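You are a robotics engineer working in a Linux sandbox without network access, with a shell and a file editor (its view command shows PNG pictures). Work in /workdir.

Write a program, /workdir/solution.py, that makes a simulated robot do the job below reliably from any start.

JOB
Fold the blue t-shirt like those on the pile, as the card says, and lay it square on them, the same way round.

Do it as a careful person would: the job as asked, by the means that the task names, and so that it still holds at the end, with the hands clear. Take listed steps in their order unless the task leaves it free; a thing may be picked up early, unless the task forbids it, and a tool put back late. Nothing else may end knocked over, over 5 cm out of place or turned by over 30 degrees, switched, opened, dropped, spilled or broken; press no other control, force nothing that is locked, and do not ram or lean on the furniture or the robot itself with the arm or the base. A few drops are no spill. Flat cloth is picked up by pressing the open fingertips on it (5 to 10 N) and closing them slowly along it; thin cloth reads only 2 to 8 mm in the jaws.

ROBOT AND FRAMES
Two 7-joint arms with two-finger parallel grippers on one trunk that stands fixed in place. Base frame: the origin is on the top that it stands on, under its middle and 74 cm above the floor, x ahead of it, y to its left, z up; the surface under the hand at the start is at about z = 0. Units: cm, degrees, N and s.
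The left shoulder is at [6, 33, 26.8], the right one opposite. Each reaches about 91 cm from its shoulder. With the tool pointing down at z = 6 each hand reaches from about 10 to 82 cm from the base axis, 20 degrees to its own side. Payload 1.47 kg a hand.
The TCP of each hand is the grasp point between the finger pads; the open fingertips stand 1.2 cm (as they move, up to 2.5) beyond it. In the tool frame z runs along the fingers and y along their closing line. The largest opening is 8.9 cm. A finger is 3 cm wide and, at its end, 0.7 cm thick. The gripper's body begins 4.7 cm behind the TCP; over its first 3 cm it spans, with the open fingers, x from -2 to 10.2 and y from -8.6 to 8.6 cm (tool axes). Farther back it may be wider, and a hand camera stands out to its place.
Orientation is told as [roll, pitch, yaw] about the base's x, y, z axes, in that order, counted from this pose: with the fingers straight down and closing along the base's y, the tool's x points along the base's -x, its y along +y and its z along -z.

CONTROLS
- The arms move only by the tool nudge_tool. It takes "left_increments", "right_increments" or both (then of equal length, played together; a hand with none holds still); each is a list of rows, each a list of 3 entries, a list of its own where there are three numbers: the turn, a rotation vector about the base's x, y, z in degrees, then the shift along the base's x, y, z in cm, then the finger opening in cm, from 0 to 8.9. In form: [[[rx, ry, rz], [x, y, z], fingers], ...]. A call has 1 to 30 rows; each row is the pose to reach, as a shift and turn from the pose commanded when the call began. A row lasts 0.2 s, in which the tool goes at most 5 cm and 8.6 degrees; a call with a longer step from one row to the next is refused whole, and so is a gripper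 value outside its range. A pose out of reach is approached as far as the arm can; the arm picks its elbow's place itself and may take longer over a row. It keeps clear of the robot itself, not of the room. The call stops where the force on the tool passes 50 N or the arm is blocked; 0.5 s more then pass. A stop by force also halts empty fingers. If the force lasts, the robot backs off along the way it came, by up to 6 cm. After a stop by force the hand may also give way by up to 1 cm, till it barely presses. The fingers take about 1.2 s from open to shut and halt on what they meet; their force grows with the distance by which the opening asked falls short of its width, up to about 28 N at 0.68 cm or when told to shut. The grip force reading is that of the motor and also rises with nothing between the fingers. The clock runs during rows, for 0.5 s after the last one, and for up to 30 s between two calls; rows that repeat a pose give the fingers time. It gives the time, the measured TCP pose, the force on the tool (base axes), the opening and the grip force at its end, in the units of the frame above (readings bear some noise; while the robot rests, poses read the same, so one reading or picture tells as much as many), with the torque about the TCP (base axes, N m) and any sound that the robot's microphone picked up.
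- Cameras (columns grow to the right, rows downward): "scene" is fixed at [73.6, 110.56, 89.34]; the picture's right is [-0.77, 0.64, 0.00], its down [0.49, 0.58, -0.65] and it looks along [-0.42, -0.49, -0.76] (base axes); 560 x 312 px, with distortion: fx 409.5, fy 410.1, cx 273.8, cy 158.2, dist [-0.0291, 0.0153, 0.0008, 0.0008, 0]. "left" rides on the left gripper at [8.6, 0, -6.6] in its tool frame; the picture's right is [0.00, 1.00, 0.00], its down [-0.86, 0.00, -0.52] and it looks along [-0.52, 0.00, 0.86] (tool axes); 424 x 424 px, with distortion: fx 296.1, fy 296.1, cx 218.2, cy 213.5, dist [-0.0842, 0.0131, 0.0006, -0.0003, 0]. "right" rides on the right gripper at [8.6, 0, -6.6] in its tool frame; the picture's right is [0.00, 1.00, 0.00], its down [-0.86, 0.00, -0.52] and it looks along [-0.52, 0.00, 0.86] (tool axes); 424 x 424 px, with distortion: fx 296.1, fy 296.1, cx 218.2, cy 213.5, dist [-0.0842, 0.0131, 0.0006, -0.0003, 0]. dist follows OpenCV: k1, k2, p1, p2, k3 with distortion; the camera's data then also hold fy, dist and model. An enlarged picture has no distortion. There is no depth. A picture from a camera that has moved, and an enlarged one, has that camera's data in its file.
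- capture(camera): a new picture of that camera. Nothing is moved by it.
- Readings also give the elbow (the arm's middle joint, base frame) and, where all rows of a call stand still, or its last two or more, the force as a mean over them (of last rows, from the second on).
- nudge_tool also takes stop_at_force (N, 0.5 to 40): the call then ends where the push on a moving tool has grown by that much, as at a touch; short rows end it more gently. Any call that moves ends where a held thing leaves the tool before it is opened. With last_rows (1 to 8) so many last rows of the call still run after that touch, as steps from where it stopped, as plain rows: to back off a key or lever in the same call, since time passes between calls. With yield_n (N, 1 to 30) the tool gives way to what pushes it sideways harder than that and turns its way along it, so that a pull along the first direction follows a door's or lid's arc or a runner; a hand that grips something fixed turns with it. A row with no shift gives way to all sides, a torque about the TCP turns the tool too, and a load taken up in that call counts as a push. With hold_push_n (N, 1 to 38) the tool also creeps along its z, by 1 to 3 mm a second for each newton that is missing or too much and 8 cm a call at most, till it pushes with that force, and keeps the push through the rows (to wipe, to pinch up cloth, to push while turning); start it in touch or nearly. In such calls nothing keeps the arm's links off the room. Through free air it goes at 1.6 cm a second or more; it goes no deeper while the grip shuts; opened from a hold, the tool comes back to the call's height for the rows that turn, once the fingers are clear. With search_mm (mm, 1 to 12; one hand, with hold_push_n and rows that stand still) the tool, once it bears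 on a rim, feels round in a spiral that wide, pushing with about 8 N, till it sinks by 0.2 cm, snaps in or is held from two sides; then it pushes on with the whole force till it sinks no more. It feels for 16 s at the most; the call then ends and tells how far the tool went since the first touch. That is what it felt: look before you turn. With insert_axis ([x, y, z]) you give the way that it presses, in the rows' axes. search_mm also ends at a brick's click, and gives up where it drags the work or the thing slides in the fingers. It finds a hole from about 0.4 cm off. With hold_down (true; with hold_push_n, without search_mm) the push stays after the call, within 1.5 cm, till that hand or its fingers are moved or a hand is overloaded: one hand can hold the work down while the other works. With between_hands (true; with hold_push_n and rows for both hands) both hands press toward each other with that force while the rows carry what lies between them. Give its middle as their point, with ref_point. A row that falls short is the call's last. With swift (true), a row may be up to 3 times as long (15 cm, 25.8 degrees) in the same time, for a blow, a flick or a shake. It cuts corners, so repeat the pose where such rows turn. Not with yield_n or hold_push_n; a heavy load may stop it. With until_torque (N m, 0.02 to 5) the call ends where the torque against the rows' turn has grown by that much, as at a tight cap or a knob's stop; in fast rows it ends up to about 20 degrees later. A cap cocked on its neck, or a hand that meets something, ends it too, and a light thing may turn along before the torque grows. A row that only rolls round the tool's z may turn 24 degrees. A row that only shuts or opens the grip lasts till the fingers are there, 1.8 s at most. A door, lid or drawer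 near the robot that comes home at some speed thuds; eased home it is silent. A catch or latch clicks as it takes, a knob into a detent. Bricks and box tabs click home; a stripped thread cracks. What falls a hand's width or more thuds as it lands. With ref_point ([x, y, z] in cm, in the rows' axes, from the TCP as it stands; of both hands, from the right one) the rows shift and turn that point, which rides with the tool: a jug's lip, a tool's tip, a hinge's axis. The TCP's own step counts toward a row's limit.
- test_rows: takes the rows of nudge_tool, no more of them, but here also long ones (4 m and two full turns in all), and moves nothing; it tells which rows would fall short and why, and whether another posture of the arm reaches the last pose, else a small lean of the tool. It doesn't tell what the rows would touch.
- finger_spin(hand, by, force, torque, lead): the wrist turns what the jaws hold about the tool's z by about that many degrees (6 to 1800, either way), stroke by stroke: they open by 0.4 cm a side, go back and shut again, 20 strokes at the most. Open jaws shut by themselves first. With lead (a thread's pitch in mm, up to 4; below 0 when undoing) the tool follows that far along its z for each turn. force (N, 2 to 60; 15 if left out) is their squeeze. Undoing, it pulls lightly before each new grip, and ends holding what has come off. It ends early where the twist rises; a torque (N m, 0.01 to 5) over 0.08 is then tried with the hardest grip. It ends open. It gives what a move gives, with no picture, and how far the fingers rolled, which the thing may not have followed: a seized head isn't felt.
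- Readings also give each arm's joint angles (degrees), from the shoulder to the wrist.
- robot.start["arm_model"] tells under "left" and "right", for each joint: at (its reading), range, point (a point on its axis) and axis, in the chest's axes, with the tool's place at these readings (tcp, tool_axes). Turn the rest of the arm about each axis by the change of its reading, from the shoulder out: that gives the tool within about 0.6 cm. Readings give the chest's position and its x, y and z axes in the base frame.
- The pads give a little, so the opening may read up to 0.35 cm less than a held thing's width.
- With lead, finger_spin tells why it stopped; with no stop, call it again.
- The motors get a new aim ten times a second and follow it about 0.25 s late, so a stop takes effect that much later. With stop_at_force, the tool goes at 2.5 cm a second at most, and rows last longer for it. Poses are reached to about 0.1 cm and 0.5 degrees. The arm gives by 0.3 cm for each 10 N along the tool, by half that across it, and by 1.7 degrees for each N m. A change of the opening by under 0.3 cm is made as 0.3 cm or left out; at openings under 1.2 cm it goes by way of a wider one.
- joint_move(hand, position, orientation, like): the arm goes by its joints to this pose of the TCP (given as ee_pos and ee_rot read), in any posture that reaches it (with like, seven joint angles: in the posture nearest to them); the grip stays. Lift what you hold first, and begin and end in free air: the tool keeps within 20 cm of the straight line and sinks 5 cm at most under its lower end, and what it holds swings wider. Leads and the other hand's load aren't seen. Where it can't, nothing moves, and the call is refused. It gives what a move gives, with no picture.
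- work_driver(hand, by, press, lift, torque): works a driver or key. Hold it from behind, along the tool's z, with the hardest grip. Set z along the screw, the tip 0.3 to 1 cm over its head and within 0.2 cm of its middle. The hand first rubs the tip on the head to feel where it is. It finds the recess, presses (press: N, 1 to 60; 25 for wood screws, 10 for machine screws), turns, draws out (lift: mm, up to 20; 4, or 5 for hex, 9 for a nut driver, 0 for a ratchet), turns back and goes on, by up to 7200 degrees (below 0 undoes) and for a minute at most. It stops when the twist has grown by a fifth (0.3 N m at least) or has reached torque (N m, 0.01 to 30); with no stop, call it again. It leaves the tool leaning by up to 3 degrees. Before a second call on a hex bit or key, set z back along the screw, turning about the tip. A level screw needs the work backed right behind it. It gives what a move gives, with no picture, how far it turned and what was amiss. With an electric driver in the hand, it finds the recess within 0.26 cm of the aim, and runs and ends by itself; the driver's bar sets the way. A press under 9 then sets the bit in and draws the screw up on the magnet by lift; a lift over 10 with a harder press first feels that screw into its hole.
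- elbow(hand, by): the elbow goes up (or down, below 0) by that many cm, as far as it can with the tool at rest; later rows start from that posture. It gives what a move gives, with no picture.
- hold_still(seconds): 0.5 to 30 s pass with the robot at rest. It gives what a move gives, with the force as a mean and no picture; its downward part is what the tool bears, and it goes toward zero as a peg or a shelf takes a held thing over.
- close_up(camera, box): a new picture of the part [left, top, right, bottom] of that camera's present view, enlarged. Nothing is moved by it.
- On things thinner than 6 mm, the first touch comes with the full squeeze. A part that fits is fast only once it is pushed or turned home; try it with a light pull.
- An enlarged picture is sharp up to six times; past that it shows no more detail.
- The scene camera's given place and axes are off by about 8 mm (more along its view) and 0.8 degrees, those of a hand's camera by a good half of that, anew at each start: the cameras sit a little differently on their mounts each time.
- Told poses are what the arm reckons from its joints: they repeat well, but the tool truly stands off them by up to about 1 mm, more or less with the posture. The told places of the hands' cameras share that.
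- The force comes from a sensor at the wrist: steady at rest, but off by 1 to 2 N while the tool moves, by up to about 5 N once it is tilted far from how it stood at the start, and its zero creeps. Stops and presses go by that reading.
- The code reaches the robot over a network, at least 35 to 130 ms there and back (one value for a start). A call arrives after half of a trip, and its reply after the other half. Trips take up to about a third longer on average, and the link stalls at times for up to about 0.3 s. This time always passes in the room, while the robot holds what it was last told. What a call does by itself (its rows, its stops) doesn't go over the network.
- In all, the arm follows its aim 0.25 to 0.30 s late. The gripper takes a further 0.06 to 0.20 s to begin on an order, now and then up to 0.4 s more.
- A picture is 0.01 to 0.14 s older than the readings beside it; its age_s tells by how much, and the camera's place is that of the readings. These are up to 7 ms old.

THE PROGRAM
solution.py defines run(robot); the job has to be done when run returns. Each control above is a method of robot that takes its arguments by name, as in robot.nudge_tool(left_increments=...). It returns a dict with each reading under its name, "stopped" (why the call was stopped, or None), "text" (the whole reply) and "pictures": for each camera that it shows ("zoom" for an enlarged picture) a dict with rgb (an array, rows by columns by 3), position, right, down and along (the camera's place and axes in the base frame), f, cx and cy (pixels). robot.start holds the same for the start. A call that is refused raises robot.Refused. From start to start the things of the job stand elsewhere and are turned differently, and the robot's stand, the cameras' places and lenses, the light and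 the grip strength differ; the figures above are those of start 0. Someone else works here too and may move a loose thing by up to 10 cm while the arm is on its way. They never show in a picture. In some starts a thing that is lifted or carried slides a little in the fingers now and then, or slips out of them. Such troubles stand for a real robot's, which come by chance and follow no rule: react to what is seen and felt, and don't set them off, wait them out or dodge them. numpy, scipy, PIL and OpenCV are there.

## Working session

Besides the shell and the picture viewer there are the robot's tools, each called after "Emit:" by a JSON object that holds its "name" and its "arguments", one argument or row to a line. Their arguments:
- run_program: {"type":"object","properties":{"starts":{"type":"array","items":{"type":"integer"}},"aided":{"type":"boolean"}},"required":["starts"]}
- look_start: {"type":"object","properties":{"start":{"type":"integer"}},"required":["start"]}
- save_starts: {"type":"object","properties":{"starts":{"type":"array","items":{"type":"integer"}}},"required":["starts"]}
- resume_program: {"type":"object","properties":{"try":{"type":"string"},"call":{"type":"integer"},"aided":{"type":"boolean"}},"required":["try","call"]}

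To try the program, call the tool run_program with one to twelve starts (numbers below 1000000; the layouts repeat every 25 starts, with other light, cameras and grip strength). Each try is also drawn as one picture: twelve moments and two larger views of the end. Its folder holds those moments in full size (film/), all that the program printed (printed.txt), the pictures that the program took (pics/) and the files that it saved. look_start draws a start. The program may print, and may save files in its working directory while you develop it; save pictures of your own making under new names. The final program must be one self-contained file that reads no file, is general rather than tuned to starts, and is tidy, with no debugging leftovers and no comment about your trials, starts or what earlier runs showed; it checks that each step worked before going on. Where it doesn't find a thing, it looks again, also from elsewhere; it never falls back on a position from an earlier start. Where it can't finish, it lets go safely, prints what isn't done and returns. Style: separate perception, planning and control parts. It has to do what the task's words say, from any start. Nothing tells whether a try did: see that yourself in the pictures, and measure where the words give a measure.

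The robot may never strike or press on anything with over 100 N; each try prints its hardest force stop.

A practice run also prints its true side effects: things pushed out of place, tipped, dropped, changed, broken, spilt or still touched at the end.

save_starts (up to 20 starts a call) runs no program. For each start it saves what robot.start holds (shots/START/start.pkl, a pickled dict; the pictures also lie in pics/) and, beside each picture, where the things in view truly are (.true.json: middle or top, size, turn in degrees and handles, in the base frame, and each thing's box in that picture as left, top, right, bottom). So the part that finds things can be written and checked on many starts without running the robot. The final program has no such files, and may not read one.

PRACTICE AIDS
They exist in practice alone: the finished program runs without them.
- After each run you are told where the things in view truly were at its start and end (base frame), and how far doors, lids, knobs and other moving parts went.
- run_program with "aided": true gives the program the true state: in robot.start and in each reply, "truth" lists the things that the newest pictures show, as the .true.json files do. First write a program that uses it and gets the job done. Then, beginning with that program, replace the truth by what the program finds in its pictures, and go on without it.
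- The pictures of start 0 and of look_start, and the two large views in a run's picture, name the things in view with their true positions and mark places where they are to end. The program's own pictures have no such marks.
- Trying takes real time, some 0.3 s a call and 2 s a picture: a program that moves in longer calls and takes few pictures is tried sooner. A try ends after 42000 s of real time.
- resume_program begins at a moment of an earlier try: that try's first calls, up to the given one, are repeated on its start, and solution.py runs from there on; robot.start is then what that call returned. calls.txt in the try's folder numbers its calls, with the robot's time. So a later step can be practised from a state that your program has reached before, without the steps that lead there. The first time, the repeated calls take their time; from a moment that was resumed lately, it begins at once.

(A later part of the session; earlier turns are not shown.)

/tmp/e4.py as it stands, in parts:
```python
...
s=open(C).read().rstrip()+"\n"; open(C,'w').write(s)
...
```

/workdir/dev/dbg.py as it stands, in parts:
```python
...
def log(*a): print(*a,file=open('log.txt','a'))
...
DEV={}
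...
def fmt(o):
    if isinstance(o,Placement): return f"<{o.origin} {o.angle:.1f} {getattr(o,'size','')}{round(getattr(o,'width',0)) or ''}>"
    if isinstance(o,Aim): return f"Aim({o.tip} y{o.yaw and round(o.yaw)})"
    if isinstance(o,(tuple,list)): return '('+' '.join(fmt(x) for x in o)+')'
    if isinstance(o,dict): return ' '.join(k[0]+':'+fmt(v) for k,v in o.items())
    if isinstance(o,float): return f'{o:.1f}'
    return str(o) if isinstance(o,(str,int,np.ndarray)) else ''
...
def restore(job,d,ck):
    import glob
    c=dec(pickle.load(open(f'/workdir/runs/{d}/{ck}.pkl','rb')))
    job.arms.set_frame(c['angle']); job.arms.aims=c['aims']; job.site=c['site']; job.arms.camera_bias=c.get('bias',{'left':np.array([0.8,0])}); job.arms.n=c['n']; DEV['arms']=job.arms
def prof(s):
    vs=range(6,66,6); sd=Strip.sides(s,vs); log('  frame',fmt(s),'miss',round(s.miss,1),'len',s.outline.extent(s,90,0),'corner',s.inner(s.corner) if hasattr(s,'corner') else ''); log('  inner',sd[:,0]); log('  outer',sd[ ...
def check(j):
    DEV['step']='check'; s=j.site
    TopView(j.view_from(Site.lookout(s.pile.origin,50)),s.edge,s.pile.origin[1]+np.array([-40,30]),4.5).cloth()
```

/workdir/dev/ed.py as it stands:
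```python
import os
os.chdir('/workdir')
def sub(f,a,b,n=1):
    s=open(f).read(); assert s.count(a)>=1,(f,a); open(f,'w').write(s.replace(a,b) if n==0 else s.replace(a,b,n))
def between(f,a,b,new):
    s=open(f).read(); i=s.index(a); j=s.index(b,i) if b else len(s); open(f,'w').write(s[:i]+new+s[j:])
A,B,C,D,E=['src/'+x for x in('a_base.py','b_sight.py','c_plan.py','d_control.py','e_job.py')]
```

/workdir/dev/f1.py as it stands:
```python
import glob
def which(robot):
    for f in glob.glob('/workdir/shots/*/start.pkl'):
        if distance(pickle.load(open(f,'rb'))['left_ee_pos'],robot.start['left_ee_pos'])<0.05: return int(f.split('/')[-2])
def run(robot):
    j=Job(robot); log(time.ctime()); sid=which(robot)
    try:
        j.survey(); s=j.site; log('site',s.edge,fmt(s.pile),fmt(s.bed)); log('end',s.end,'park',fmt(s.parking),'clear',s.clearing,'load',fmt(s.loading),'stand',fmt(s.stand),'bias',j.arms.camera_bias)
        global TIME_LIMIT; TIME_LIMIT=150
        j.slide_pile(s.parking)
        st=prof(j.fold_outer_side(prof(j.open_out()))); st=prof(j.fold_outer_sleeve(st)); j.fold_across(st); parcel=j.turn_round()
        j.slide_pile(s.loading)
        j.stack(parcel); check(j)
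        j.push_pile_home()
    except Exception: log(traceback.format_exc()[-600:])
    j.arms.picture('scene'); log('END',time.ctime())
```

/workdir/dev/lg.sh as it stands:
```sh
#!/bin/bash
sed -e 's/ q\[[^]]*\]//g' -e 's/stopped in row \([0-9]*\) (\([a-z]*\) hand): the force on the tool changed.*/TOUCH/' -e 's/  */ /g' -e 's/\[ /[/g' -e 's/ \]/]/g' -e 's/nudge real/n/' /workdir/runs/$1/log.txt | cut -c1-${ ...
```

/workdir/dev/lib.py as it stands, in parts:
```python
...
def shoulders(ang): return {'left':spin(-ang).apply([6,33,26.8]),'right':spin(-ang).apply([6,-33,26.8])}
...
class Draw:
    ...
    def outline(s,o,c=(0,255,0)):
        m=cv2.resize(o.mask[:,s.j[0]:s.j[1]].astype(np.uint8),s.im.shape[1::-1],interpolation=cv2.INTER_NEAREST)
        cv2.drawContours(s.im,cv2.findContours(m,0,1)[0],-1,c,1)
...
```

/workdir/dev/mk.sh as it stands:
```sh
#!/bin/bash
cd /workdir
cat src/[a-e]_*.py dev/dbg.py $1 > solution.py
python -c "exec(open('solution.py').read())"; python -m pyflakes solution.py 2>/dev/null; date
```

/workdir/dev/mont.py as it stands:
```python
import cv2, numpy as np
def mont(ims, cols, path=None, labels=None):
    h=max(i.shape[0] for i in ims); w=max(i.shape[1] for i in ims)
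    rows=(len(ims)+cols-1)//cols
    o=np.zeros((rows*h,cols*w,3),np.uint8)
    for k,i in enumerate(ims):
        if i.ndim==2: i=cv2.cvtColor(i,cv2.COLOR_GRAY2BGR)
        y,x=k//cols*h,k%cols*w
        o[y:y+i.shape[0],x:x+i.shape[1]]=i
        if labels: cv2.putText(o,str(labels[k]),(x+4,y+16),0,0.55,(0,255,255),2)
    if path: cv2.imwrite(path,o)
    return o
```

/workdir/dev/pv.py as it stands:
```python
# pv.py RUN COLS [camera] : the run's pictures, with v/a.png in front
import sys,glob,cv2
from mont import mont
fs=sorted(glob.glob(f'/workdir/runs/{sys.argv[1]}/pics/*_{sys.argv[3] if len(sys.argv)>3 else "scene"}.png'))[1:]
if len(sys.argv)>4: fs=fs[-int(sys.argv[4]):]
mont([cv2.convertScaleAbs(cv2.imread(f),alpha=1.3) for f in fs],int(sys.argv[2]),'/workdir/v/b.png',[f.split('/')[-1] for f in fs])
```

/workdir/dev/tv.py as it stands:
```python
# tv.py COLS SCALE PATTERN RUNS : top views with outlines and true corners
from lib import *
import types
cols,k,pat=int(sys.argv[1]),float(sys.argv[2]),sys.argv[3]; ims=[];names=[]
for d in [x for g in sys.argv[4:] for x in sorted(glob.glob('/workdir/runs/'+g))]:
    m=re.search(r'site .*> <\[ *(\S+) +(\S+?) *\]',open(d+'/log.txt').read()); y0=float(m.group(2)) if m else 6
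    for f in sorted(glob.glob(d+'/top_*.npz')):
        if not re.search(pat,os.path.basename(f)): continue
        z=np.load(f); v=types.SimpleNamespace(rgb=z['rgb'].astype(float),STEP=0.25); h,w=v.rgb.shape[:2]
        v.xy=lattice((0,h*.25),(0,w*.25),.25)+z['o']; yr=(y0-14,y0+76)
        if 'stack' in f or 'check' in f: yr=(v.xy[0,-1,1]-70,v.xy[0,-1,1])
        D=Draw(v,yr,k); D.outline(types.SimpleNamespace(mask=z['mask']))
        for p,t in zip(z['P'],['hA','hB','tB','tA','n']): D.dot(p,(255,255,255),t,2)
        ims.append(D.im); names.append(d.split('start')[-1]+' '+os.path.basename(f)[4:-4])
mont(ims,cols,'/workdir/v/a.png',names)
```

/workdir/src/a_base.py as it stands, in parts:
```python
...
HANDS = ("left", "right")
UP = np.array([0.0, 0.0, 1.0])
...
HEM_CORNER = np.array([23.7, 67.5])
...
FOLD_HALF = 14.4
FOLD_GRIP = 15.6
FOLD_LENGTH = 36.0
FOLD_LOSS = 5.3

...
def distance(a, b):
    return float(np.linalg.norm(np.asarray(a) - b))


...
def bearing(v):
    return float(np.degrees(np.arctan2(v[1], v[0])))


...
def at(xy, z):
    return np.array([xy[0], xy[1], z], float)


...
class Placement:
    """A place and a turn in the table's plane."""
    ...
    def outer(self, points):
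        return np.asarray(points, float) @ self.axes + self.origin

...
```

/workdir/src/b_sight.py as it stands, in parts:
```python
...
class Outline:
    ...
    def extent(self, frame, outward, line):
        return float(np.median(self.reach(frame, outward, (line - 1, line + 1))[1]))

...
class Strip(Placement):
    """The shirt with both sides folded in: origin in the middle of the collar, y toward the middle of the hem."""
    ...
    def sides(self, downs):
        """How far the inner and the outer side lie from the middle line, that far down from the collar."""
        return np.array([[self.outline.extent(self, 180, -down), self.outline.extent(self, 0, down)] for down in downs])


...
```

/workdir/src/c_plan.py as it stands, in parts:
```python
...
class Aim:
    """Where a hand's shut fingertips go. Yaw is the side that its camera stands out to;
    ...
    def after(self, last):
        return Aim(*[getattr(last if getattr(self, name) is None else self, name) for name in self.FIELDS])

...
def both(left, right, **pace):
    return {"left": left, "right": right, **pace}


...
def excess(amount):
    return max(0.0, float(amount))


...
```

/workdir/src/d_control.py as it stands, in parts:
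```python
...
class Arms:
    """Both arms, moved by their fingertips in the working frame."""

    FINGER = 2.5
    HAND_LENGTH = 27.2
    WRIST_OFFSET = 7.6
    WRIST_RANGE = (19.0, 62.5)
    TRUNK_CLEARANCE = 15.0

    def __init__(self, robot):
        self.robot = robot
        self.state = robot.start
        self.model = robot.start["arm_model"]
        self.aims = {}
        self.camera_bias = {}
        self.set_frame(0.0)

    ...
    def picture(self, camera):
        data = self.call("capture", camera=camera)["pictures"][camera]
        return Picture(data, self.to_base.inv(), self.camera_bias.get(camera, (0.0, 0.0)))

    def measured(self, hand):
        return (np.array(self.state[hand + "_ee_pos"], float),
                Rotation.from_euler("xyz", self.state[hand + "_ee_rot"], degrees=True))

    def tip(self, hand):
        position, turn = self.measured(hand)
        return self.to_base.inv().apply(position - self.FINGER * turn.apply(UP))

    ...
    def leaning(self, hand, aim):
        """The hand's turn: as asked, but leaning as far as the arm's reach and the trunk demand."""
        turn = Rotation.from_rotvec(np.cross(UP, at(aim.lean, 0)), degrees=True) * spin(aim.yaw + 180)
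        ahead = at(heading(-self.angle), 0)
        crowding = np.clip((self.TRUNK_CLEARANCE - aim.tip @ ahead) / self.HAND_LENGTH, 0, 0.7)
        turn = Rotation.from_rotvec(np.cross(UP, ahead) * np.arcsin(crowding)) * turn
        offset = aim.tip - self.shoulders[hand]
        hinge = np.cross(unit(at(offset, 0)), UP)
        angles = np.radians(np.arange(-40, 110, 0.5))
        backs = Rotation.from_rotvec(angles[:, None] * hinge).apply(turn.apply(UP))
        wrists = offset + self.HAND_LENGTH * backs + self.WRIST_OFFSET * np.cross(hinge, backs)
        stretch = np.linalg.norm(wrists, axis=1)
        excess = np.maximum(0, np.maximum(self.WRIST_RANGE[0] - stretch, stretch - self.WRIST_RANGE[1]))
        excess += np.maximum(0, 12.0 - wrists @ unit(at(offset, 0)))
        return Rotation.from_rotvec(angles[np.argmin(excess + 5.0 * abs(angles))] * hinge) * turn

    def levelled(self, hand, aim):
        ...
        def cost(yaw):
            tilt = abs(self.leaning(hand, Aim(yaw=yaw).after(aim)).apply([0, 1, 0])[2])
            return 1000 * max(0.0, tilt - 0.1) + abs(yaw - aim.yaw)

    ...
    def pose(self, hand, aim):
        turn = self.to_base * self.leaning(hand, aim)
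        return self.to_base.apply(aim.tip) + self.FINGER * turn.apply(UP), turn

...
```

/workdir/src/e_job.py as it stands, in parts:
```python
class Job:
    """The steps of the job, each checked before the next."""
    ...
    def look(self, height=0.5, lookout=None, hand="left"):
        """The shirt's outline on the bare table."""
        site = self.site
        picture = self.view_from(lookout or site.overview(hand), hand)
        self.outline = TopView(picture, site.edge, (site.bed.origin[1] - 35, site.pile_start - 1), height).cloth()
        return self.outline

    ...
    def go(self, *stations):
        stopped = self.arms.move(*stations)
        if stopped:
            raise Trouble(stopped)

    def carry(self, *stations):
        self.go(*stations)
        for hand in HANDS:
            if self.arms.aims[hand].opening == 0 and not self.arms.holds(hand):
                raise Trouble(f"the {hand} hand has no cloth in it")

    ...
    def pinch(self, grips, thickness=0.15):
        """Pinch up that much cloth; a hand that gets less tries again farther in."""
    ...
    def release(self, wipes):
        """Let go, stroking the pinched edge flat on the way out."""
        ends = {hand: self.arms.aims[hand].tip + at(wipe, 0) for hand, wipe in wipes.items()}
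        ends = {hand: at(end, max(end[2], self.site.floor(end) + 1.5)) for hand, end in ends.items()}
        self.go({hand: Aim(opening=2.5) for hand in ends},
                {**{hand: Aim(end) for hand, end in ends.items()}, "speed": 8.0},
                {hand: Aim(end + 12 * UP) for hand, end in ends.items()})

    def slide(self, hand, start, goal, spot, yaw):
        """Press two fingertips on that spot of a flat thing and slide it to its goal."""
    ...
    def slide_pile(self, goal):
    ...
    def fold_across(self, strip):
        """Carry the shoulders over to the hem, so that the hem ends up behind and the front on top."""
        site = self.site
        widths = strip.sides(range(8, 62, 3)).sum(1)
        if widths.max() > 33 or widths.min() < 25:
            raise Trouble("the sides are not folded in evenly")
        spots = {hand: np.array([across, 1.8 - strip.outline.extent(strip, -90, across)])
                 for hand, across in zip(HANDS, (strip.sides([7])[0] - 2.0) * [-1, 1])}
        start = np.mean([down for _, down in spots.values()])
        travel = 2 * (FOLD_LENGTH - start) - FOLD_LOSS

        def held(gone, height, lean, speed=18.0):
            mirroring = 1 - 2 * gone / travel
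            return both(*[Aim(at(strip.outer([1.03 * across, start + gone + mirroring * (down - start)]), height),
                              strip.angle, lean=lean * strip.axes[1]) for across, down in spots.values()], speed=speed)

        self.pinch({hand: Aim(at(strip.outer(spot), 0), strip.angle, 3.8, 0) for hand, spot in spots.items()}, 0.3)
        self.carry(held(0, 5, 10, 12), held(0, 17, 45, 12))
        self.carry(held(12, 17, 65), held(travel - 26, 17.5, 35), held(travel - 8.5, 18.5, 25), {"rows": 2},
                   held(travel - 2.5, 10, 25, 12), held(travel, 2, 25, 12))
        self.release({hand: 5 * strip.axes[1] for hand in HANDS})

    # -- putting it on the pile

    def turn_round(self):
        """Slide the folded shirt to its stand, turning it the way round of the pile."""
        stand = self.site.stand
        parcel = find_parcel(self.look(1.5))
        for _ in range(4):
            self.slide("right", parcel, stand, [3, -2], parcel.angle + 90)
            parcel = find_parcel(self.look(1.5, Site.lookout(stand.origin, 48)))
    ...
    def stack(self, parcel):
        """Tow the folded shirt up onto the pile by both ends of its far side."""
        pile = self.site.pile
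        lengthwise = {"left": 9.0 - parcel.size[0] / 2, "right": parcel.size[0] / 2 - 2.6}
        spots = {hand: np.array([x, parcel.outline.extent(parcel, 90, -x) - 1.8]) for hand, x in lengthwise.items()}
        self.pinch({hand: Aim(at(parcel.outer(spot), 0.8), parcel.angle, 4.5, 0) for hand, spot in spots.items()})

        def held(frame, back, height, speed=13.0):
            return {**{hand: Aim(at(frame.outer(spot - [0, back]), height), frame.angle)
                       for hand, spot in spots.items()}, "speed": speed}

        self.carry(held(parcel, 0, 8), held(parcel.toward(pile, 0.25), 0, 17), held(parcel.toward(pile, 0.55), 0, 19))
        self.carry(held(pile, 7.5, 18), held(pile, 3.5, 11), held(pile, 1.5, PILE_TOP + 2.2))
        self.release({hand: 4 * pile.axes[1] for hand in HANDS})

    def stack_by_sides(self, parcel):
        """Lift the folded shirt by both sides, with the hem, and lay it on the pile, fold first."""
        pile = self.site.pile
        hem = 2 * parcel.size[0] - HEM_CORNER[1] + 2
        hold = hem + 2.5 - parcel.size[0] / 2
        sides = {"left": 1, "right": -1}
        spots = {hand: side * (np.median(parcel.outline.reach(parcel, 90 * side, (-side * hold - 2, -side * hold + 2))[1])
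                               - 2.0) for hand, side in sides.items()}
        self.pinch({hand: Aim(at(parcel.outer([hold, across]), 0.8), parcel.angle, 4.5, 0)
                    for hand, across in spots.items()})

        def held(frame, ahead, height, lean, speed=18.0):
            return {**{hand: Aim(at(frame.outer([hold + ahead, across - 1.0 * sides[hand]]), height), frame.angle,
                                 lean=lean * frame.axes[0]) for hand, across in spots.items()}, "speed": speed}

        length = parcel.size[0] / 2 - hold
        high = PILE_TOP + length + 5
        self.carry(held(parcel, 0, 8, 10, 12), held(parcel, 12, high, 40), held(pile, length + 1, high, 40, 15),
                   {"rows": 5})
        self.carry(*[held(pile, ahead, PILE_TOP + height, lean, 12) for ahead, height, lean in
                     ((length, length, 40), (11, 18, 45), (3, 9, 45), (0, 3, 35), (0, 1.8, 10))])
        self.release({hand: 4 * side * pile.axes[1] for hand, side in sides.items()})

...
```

View /workdir/v/a.png

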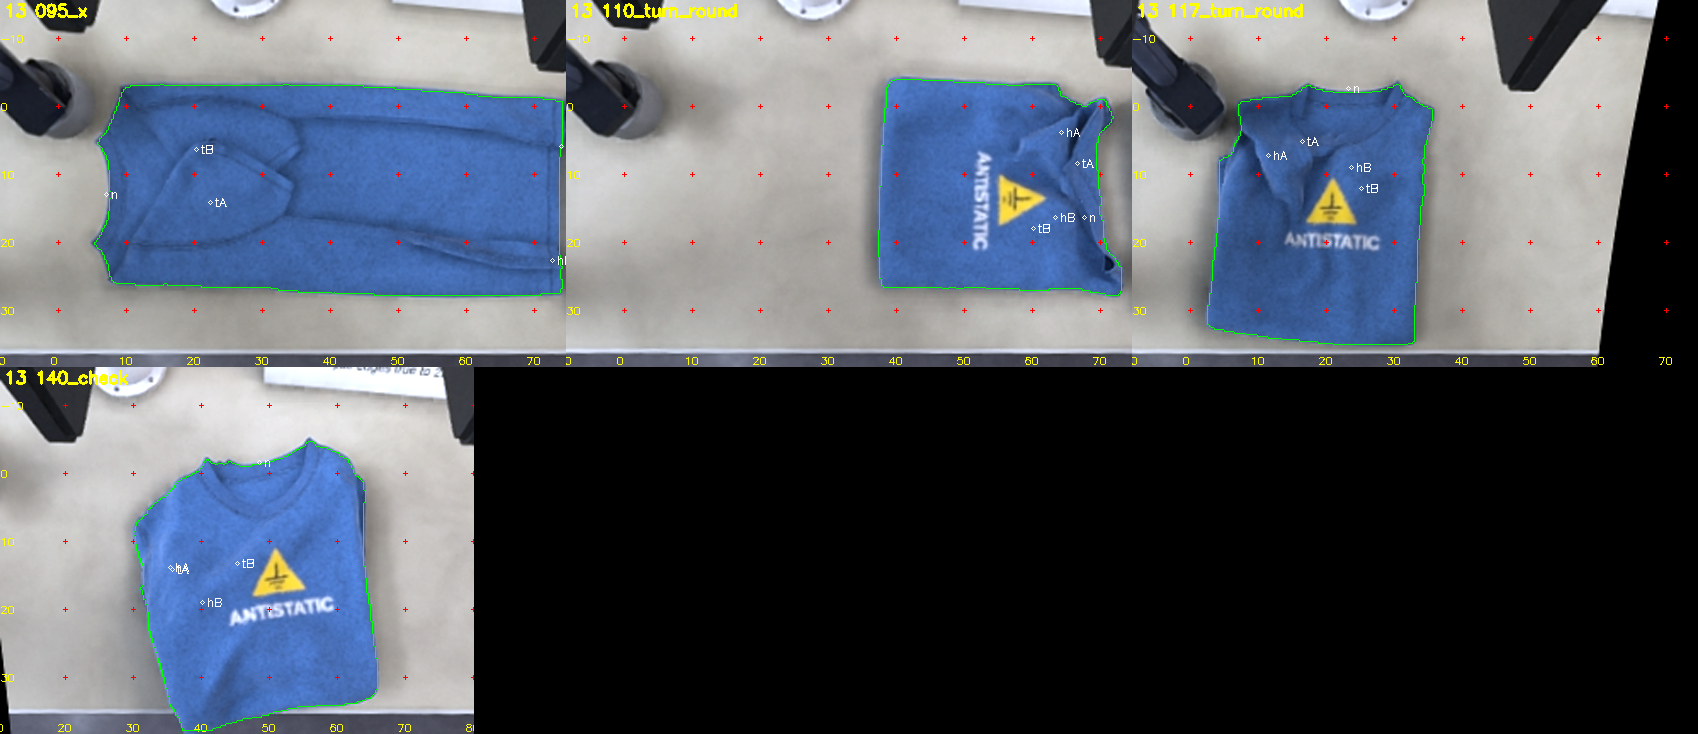

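View /workdir/v/b.png

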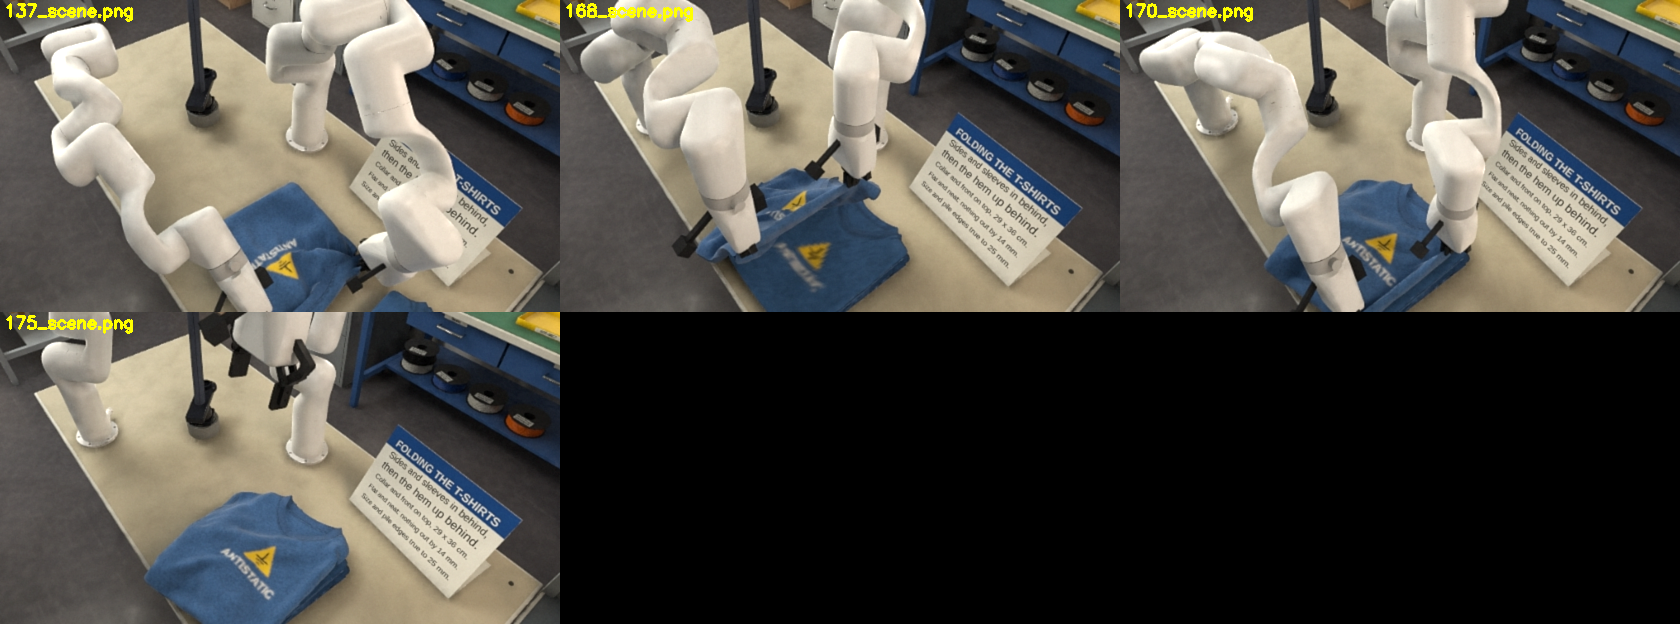

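```bash
cd /workdir
cat > dev/r1.py <<'EOF'
def probe(a,h,aim):
    p,t=a.pose(h,aim); p0,t0=a.measured(h)
    r=a.robot.test_rows(**{h+'_increments':[[(t*t0.inv()).as_rotvec(degrees=True).tolist(),(p-p0).tolist(),aim.opening]]})
    log(h,fmt(aim),aim.lean,r['text'][:260].replace('\n',' '))
def run(robot):
    j=Job(robot); log(time.ctime()); restore(j,'023_start13','ck_093_fold_across'); s=j.site; a=j.arms; e=s.edge
    try:
        Arms.TRUNK_CLEARANCE=-50
        j.go({'left':Aim([8,18,14],0,3.8,0)})
        for yaw in(0,180):
          for p in([2,10],[0,10],[-2,10],[2,7],[-1,7],[5,5]):
            probe(a,'left',Aim(at(p,0.4),yaw and 179,3.8,0))
        for p in([7,2],[5,2],[3,2],[1,4],[5,-1]):
            for z in(6,18): probe(a,'left',Aim(at(p,z),0,0,[0,45]))
        j.go({'left':Aim([0,10,6])}); log(a.tip('left'),a.state['left_ee_rot'])
        j.go({'right':Aim([26,9,14],0,3.8,0)})
        for p in([30,2],[30,-2],[30,-5]):
            for z in(6,18): probe(a,'right',Aim(at(p,z),0,0,[0,45]))
    except Exception: log(traceback.format_exc()[-600:])
    log('END',time.ctime())
EOF
dev/mk.sh dev/r1.py
```

```text
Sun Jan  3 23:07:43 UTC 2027
```

Emit:
{"name": "resume_program", "arguments": {
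  "try": "023_start13",
  "call": 93,
  "aided": true
}}

```text
start 13: the program ran to its end; ended at 245 s after 31 calls; force stops 0; side effects: esd pile was pushed out of place; picture: runs/025_start13/film.png
truly, at the start (base frame, cm): blue t-shirt middle [23.1, 12.2, 4.3], its own corners (two of the hem, then the upper outer ends) [[26.0, 9.7, 0.2], [25.2, 4.4, 0.2], [14.4, 12.1, 0.1], [27.7, 24.9, 0.1]], the middle of its top edge [23.7, 12.4, 0.9], 13% lying open; folding card middle [32.1, 62.2, 10.7], turned 40.0 degrees; folded blue t-shirt middle [55.2, 37.7, 2.9], turned 51.0 degrees; folded blue t-shirt middle [54.0, 38.9, 0.9], turned 48.0 degrees
truly, at the end (base frame, cm): blue t-shirt middle [35.5, 18.1, 0.6], its own corners (two of the hem, then the upper outer ends) [[56.8, 47.9, 1.1], [67.6, 34.9, 2.0], [18.9, 9.8, 1.8], [25.9, 5.6, 0.5]], the middle of its top edge [14.2, -4.2, 0.2], 57% lying open
```

```bash
cd /workdir; cut -c1-330 runs/025_start13/log.txt
```

```text
Sun Jan  3 23:07:57 2027
#94 nudge real 2 t=237.9 | l [ 8.  18.  14.1] F[ 0.4 -0.6  0.6] o3.8 q[33, -37, 30, 156, 21, 58, 1] 
left Aim([ 2.  10.   0.4] y0) [0. 0.] every row is in reach
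left Aim([ 0.  10.   0.4] y0) [0. 0.] left hand would fall short: row 1 (row 1: the arm would meet the robot's body; short by 1.0 cm and 0.0 degrees; no clear posture reaches the last pose from here; it does with the tool turned by [-15.0, 0.0, 0.0] degrees about the base axes)
left Aim([-2.  10.   0.4] y0) [0. 0.] left hand would fall short: row 1 (row 1: the arm would meet the robot's body; short by 1.5 cm and 0.0 degrees; no clear posture reaches the last pose from here; it does with the tool turned by [-11.0, -10.0, -1.0] degrees about the base axes)
left Aim([2.  7.  0.4] y0) [0. 0.] left hand would fall short: row 1 (row 1: the arm would meet the robot's body; short by 2.9 cm and 0.0 degrees; no clear posture reaches the last pose from here)
left Aim([-1.   7.   0.4] y0) [0. 0.] left hand would fall short: row 1 (row 1: the arm would meet the robot's body; short by 4.3 cm and 0.0 degrees; no clear posture reaches the last pose from here)
left Aim([5.  5.  0.4] y0) [0. 0.] left hand would fall short: row 1 (row 1: the arm would meet the robot's body; short by 2.2 cm and 0.0 degrees; no clear posture reaches the last pose from here)
left Aim([ 2.  10.   0.4] y179) [0. 0.] left hand would fall short: row 1 (row 1: the arm would meet the robot's body; short by 0.7 cm and 8.0 degrees; no clear posture reaches the last pose from here; it does with the tool turned by [-10.0, 11.0, 0.0] degrees about the base axes)
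left Aim([ 0.  10.   0.4] y179) [0. 0.] left hand would fall short: row 1 (row 1: the arm would meet the robot's body; short by 1.1 cm and 11.0 degrees; no clear posture reaches the last pose from here; it does with the tool turned by [-10.0, 11.0, 0.0] degrees about the base axes)
left Aim([-2.  10.   0.4] y179) [0. 0.] left hand would fall short: row 1 (row 1: the arm would meet the robot's body; short by 1.5 cm and 14.0 degrees; no clear posture reaches the last pose from here; it does with the tool turned by [-10.0, 11.0, 1.0] degrees about the base axes)
left Aim([2.  7.  0.4] y179) [0. 0.] left hand would fall short: row 1 (row 1: the arm would meet the robot's body; short by 3.4 cm and 33.0 degrees; no clear posture reaches the last pose from here)
left Aim([-1.   7.   0.4] y179) [0. 0.] left hand would fall short: row 1 (row 1: the arm would meet the robot's body; short by 3.1 cm and 28.0 degrees; no clear posture reaches the last pose from here)
left Aim([5.  5.  0.4] y179) [0. 0.] left hand would fall short: row 1 (row 1: the arm would meet the robot's body; short by 3.5 cm and 33.0 degrees; no clear posture reaches the last pose from here)
left Aim([7. 2. 6.] y0) [ 0. 45.] every row is in reach
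left Aim([ 7.  2. 18.] y0) [ 0. 45.] every row is in reach
left Aim([5. 2. 6.] y0) [ 0. 45.] left hand would fall short: row 1 (row 1: the arm would meet the robot's body; short by 0.5 cm and 1.0 degrees; no clear posture reaches the last pose from here; it does with the tool turned by [11.0, -11.0, 0.0] degrees about the base axes)
left Aim([ 5.  2. 18.] y0) [ 0. 45.] every row is in reach
left Aim([3. 2. 6.] y0) [ 0. 45.] left hand would fall short: row 1 (row 1: the arm would meet the robot's body; short by 2.7 cm and 7.0 degrees; no clear posture reaches the last pose from here)
left Aim([ 3.  2. 18.] y0) [ 0. 45.] every row is in reach
left Aim([1. 4. 6.] y0) [ 0. 45.] left hand would fall short: row 1 (row 1: the arm would meet the robot's body; short by 1.8 cm and 4.0 degrees; no clear posture reaches the last pose from here)
left Aim([ 1.  4. 18.] y0) [ 0. 45.] every row is in reach
left Aim([ 5. -1.  6.] y0) [ 0. 45.] left hand would fall short: row 1 (row 1: the arm would meet the robot's body; short by 1.6 cm and 4.0 degrees; no clear posture reaches the last pose from here)
left Aim([ 5. -1. 18.] y0) [ 0. 45.] every row is in reach
#95 nudge real 1 t=241.7 | l [-0. 10.  6.] F[0.4 0.1 0.3] o3.8 q[48, -36, 46, 167, 37, 45, 15] 
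[-0. 10.  6.] [0.1, 0.2, 134.7]
#96 nudge real 2 t=244.7 | r [26.  9. 14.] F[ 0.4 -0.4  0.4] o3.8 q[-1, -49, 46, 156, 36, 67, 62] 
right Aim([30.  2.  6.] y0) [ 0. 45.] every row is in reach
right Aim([30.  2. 18.] y0) [ 0. 45.] every row is in reach
right Aim([30. -2.  6.] y0) [ 0. 45.] every row is in reach
right Aim([30. -2. 18.] y0) [ 0. 45.] every row is in reach
right Aim([30. -5.  6.] y0) [ 0. 45.] every row is in reach
right Aim([30. -5. 18.] y0) [ 0. 45.] every row is in reach
END Sun Jan  3 23:08:08 2027
```

```bash
cd /workdir/dev && cat > /tmp/e5.py <<'EOF'
from ed import *
sub(A,"FOLD_LENGTH = 36.0\nFOLD_LOSS = 5.3","FOLD_LENGTH = 35.6\nFOLD_LOSS = 7.5")
sub(D,"    TRUNK_CLEARANCE = 15.0\n","")
sub(D,'''        crowding = np.clip((self.TRUNK_CLEARANCE - aim.tip @ ahead) / self.HAND_LENGTH, 0, 0.7)
''','''        own_side = self.to_base.apply(aim.tip)[1] * (1 if hand == "left" else -1)
        lacking = np.interp(own_side, (-3, 4), (15, 7)) - (aim.tip + self.HAND_LENGTH * turn.apply(UP)) @ ahead
        crowding = np.clip(lacking / self.HAND_LENGTH, 0, 0.7)
''')
sub(D,"Aim(yaw=yaw).after(aim)).apply","Aim(yaw=yaw, lean=0).after(aim)).apply")
open(C,'a').write('''

def folding_line(site, strip, middle, travel):
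    """Where the lifted shoulders are drawn back to, so that the hands can carry them all the way over."""
    def cost(line):
        crowding = (excess(7.5 - distance(line.outer([-FOLD_HALF, 0]), site.mast))
                    + excess(16 - distance(line.outer([FOLD_HALF, 0]), site.shoulders["right"])))
        stretch = excess(distance(line.outer([FOLD_HALF, travel]), site.shoulders["right"]) - 74)
        return 4 * crowding + stretch + 0.3 * distance(line.origin, middle)

    origins = [middle + [x, y] @ strip.axes for x in range(0, 6) for y in range(-30, 0)]
    return min((Placement(origin, bearing(strip.hem - origin) - 90) for origin in origins), key=cost)
''')
between(E,"        spots = {hand: np.array([across, 1.8","    # -- putting",'''        spots = {hand: np.array([across, 1.8 - strip.outline.extent(strip, -90, across)])
                 for hand, across in zip(HANDS, (strip.sides([7])[0] - 1.4) * [-1, 1])}
        middle = np.mean(list(spots.values()), axis=0)
        travel = 2 * (FOLD_LENGTH - middle[1]) - FOLD_LOSS
        start = Placement(strip.outer(middle), strip.angle)
        line = folding_line(site, strip, start.origin, travel)

        def held(gone, height, lean, speed=18.0, frame=line):
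            return both(*[Aim(at(frame.outer((spot - middle) * [1.03, 1 - 2 * gone / travel] + [0, gone]), height),
                              frame.angle, lean=lean * frame.axes[1]) for spot in spots.values()], speed=speed)

        self.pinch({hand: Aim(at(strip.outer(spot), 0), strip.angle, 3.8, 0) for hand, spot in spots.items()}, 0.3)
        self.carry(held(0, 5, 10, 12, start), held(-1, 15, 45, 12, start), held(0, 17, 45, 12))
        self.carry(held(12, 17, 65), held(travel - 26, 17.5, 35), held(travel - 8.5, 18.5, 25), {"rows": 2},
                   held(travel - 2.5, 10, 25, 12), held(travel, 2, 25, 12))
        self.release({hand: 5 * line.axes[1] for hand in HANDS})

''')
sub(E,'lengthwise = {"left": 9.0 - parcel.size[0] / 2,','hem = 2 * parcel.size[0] - HEM_CORNER[1] + 2\n        lengthwise = {"left": hem + 3.0 - parcel.size[0] / 2,')
sub(E,"self.pinch({hand: Aim(at(parcel.outer(spot), 0.8), parcel.angle, 4.5, 0) for hand, spot in spots.items()})","self.pinch({hand: Aim(at(parcel.outer(spot), 0.8), parcel.angle, 4.5, 8 * parcel.axes[1])\n                    for hand, spot in spots.items()}, 0.4)")
sub('dev/dbg.py',"FILM=(","FILM=('fold_across','stack');FILM0=(")
EOF
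PYTHONPATH=. python /tmp/e5.py; cd /workdir; dev/mk.sh dev/f1.py; python dev/mock.py 13; grep -v '^#' /tmp/mock/log.txt | tail -18 | cut -c1-160
cat > dev/r1.py <<'EOF'
def run(robot):
    j=Job(robot); log(time.ctime()); restore(j,'023_start13','ck_093_fold_across'); s=j.site; a=j.arms; e=s.edge
    log('site',s.edge,fmt(s.pile),fmt(s.bed)); DEV['step']='x'
    s.loading=Placement([14,53],0); s.stand=Placement([18,17.5],0)
    try:
        j.slide('right',Placement([12.5,5.7],0),Placement([16,6.2],0),[0,38],0)
        j.fold_across(prof(Strip(j.look(1.0),s.bed))); parcel=j.turn_round()
        j.slide_pile(s.loading)
        j.stack(parcel); check(j)
        a.picture('scene')
    except Exception: log(traceback.format_exc()[-600:])
    log('END',time.ctime())
EOF
dev/mk.sh dev/r1.py
```

```text
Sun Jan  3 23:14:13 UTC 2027
  outer [13.2 13.2 13.5 13.8 13.8 13.8 13.8 13.8 13.8 13.8]
  width [27.5 27.2 27.5 27.5 27.5 27.5 27.5 27.5 27.5 27.5]
>> fold_across (<[11.5  4.9] 0.2 >)
  = folding_line <[11.   5.5] -0.3 >
>> pinch (l:Aim([-1.4  9.6  0. ] y0) r:Aim([23.3  9.3  0. ] y0) 0.3)
>> turn_round ()
  = find_parcel <[11.4 49.9] -90.0 [35.8 27.8]>
>> slide (right <[11.4 49.9] -90.0 [35.8 27.8]> <[15.3 30.9] 0.0 > (3 -2) -0.0)
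  = find_parcel <[15.1 30.9] -0.0 [35.8 27.8]>
  = turn_round <[15.1 30.9] -0.0 [35.8 27.8]>
>> slide_pile (<[12.7 65.9] 5.5 >)
  = find_pile <[13.4 91.9] -0.0 >
>> slide (left <[13.4 91.9] -0.0 > <[12.7 65.9] 5.5 > (-0.5 -3) 90.0)
  = find_pile <[12.7 65.9] 5.5 >
>> stack (<[15.1 30.9] -0.0 [35.8 27.8]>)
>> pinch (l:Aim([ 6.3 42.8  0.8] y0) r:Aim([30.4 42.8  0.8] y0) 0.4)
>> push_pile_home ()
END Sun Jan  3 23:14:15 2027
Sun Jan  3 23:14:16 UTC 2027
```

Emit:
{"name": "resume_program", "arguments": {
  "try": "023_start13",
  "call": 93,
  "aided": true
}}

```text
start 13: the program ran to its end; ended at 370 s after 48 calls; force stops 0; side effects: esd pile was pushed out of place; picture: runs/026_start13/film.png
truly, at the start (base frame, cm): blue t-shirt middle [23.1, 12.2, 4.3], its own corners (two of the hem, then the upper outer ends) [[26.0, 9.7, 0.2], [25.2, 4.4, 0.2], [14.4, 12.1, 0.1], [27.7, 24.9, 0.1]], the middle of its top edge [23.7, 12.4, 0.9], 13% lying open; folding card middle [32.1, 62.2, 10.7], turned 40.0 degrees; folded blue t-shirt middle [55.2, 37.7, 2.9], turned 51.0 degrees; folded blue t-shirt middle [54.0, 38.9, 0.9], turned 48.0 degrees
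truly, at the end (base frame, cm): blue t-shirt middle [51.1, 26.5, 5.0], its own corners (two of the hem, then the upper outer ends) [[37.4, 29.2, 4.7], [46.2, 39.6, 4.7], [48.0, 34.1, 4.4], [42.6, 26.3, 6.3]], the middle of its top edge [35.4, 36.2, 4.1], 32% lying open
```

```bash
cd /workdir; R=$(ls runs | tail -1); dev/lg.sh $R 170 | grep -v 'o8\.[89]' ; python dev/tv.py 2 2 '.*' $R; python dev/pv.py $R 3
```

```text
Sun Jan 3 23:14:25 2027
site 36.47443745927089 <[12.3 90.7] 2.5 > <[10.5 5.5] 0.0 >
>> slide (right <[12.5 5.7] 0.0 > <[16. 6.2] 0.0 > (0 38) 0)
#99 pic left TRUTH [6.4 73.2 0.9] [23.3 72.6 1.8] [7.5 21.5 1.7] [15.7 22.7 0.5] [13. 7.8 0.2] open 0.55 top 3.1 
 = find_collar (<[12.2 6.5] -6.8 > 0.4)
 frame <[12.2 6.5] -1.8 > miss 0.4 len 66.5 corner 
 inner [15.2 14.8 14.2 14. 13.6 13.2 13. 13.2 13.8 14.5]
 outer [14. 14.5 15. 15. 15.5 15.5 15.8 15.2 14.8 14.2]
 width [29.2 29.2 29.2 29. 29.1 28.8 28.8 28.5 28.5 28.8]
>> fold_across (<[12.2 6.5] -1.8 >)
 = folding_line <[11.7 5.1] -2.3 >
>> pinch (l:Aim([-1.2 13.1 0.] y-2) r:Aim([24.9 9.1 0.] y-2) 0.3)
#100 n 6 t=254.9 | l [-1.2 13.1 2.2] F[0.4 0.2 0.1] o3.75 | r [24.9 9.2 2.1] F[0. 0. 0.3] o3.75 
#101 n 24 t=257.0 | l [-1.1 13.1 0.4] F[0.6 -0.4 2.6] o3.75 TOUCH
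#102 n 28 t=259.3 | r [24.9 9.2 0.4] F[-0.1 -0.1 3.9] o3.75 TOUCH
#103 n 103 t=265.5 | l [-1. 13. 0.5] F[0.7 0.1 7.3] o0.4 | r [24.9 9.3 0.4] F[0.3 1.5 7.2] o0.68 
#104 n 48 t=268.9 | l [-1.9 7.3 16.8] F[1.6 0.4 0.8] o0.33 | r [25.3 2.8 16.8] F[-1.3 0.3 0.1] o0.53 
#105 pic scene TRUTH [9.9 60. 1.4] [22.9 57.7 1.1] [7.7 10.9 9.1] [14.3 9.1 6.6] [13.3 3.2 18.4] open 0.49 top 20.3 
#106 n 98 t=276.1 | l [0.3 58.5 2.] F[0.8 0. 1.8] o0.33 | r [27.3 60.6 2.] F[-1.1 -0.4 1.] o0.45 
#107 pic scene TRUTH [10.3 59.9 0.7] [22.7 57.6 0.7] [19.5 53.4 0.5] [10.9 54. 2.6] [15.8 57.5 3.2] open 0.28 top 5.3 PILE [12.4 90.6] 3.3
#108 n 31 t=279.2 | l [0.5 63.6 14.] F[0.4 0.1 0.5] o2.52 | r [27.7 65.5 13.9] F[0.1 -0.2 0.4] o2.52 
>> turn_round ()
#111 pic left TRUTH [10.6 60. 0.8] [22.4 57.6 0.8] [19.4 53.4 0.5] [11.1 54. 2.6] [15.1 65.4 0.2] open 0.32 top 4.1 
 = find_parcel <[15.1 48.6] -93.7 [36.8 31.6]>
>> slide (right <[15.1 48.6] -93.7 [36.8 31.6]> <[18. 17.5] 0.0 > (3 -2) -3.7)
#114 n 69 t=302.4 | r [20.9 15.7 -0.9] F[0.1 1.8 8.3] o9.0 
#118 pic left TRUTH [6.6 13.3 0.8] [9. 25.4 0.8] [13.3 22.4 0.5] [12.7 13.7 2.5] [1.3 18. 0.2] open 0.32 top 3.8 
 = find_parcel <[18. 17.6] -3.6 [36.3 32.4]>
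 = turn_round <[18. 17.6] -3.6 [36.3 32.4]>
>> slide_pile (<[14. 53.] 0.0 >)
#121 pic left TRUTH [6.6 13.3 0.8] [9. 25.4 0.8] [13.3 22.4 0.5] [12.7 13.7 2.5] [1.3 18. 0.2] open 0.32 top 3.8 
#123 pic left TRUTH [6.6 13.3 0.8] [9. 25.4 0.8] [13.3 22.4 0.5] [12.7 13.7 2.5] [1.3 18. 0.2] open 0.32 top 3.8 
 = find_pile <[12.4 90.6] 2.4 >
>> slide (left <[12.4 90.6] 2.4 > <[14. 53.] 0.0 > (-0.5 -3) 92.4)
#129 pic left TRUTH [6.6 13.3 0.8] [9. 25.4 0.8] [13.3 22.4 0.5] [12.7 13.7 2.5] [1.3 18. 0.2] open 0.32 top 3.8 
 = find_pile <[14. 53.6] 2.8 >
>> stack (<[18. 17.6] -3.6 [36.3 32.4]>)
>> pinch (l:Aim([10.8 32.2 0.8] y-4) r:Aim([34.4 31. 0.8] y-4) 0.4)
#130 n 6 t=345.6 | l [10.7 32.3 3.] F[-0.1 -0.1 0.9] o4.53 | r [34.3 31. 3.] F[-0.2 -0.1 0.7] o4.47 
#131 n 18 t=347.7 | l [11. 32.2 0.4] F[0.1 0.8 3.8] o4.53 TOUCH
#132 n 29 t=349.8 | r [34.4 31.1 0.5] F[-0.2 -0.2 3.3] o4.53 TOUCH
#133 n 54 t=352.8 | l [11.2 32.2 0.7] F[0.1 0. 10.2] o1.05 | r [34.4 31.2 0.8] F[-0.3 -2. 10.9] o0.88 
#134 n 60 t=356.4 | l [7.5 51.6 18.5] F[1.1 -0.3 -0.1] o1.0 | r [31.4 51.6 18.5] F[-1.2 -0.4 -0.1] o0.72 
#135 pic scene TRUTH [5.1 38.8 4.5] [6. 48.8 13.3] [10.8 47.4 10.1] [11.2 38.7 6.1] [-0.2 43.3 6.2] open 0.24 top 21.3 PILE [14.1 53.5] 3.3
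#136 n 59 t=359.6 | l [5.3 65.8 6.1] F[0.6 -0.1 0.1] o1.0 | r [28.8 67.3 6.1] F[-0.5 -0.9 0.9] o0.72 
#137 pic scene TRUTH [4.3 47. 4.7] [4.1 60.6 4.8] [9.2 57.8 4.4] [10.1 48.2 6.4] [-1.7 51. 4.1] open 0.31 top 8.4 PILE [14. 53.5] 3.3
#138 n 38 t=362.6 | l [5.1 69.9 18.2] F[0. 0. 0.2] o2.52 | r [28.7 71.2 18.] F[-0.2 -0.4 0.4] o2.52 
#140 pic left TRUTH [5.5 47.1 4.7] [4.3 60.7 4.7] [9.5 58.1 4.4] [11.3 48.8 6.3] [-0.8 50.6 4.1] open 0.32 top 8.0 
#141 pic scene TRUTH [5.5 47.1 4.7] [4.3 60.7 4.7] [9.5 58.1 4.4] [11.3 48.8 6.3] [-0.8 50.6 4.1] open 0.32 top 8.0 
END Sun Jan 3 23:28:06 2027
```

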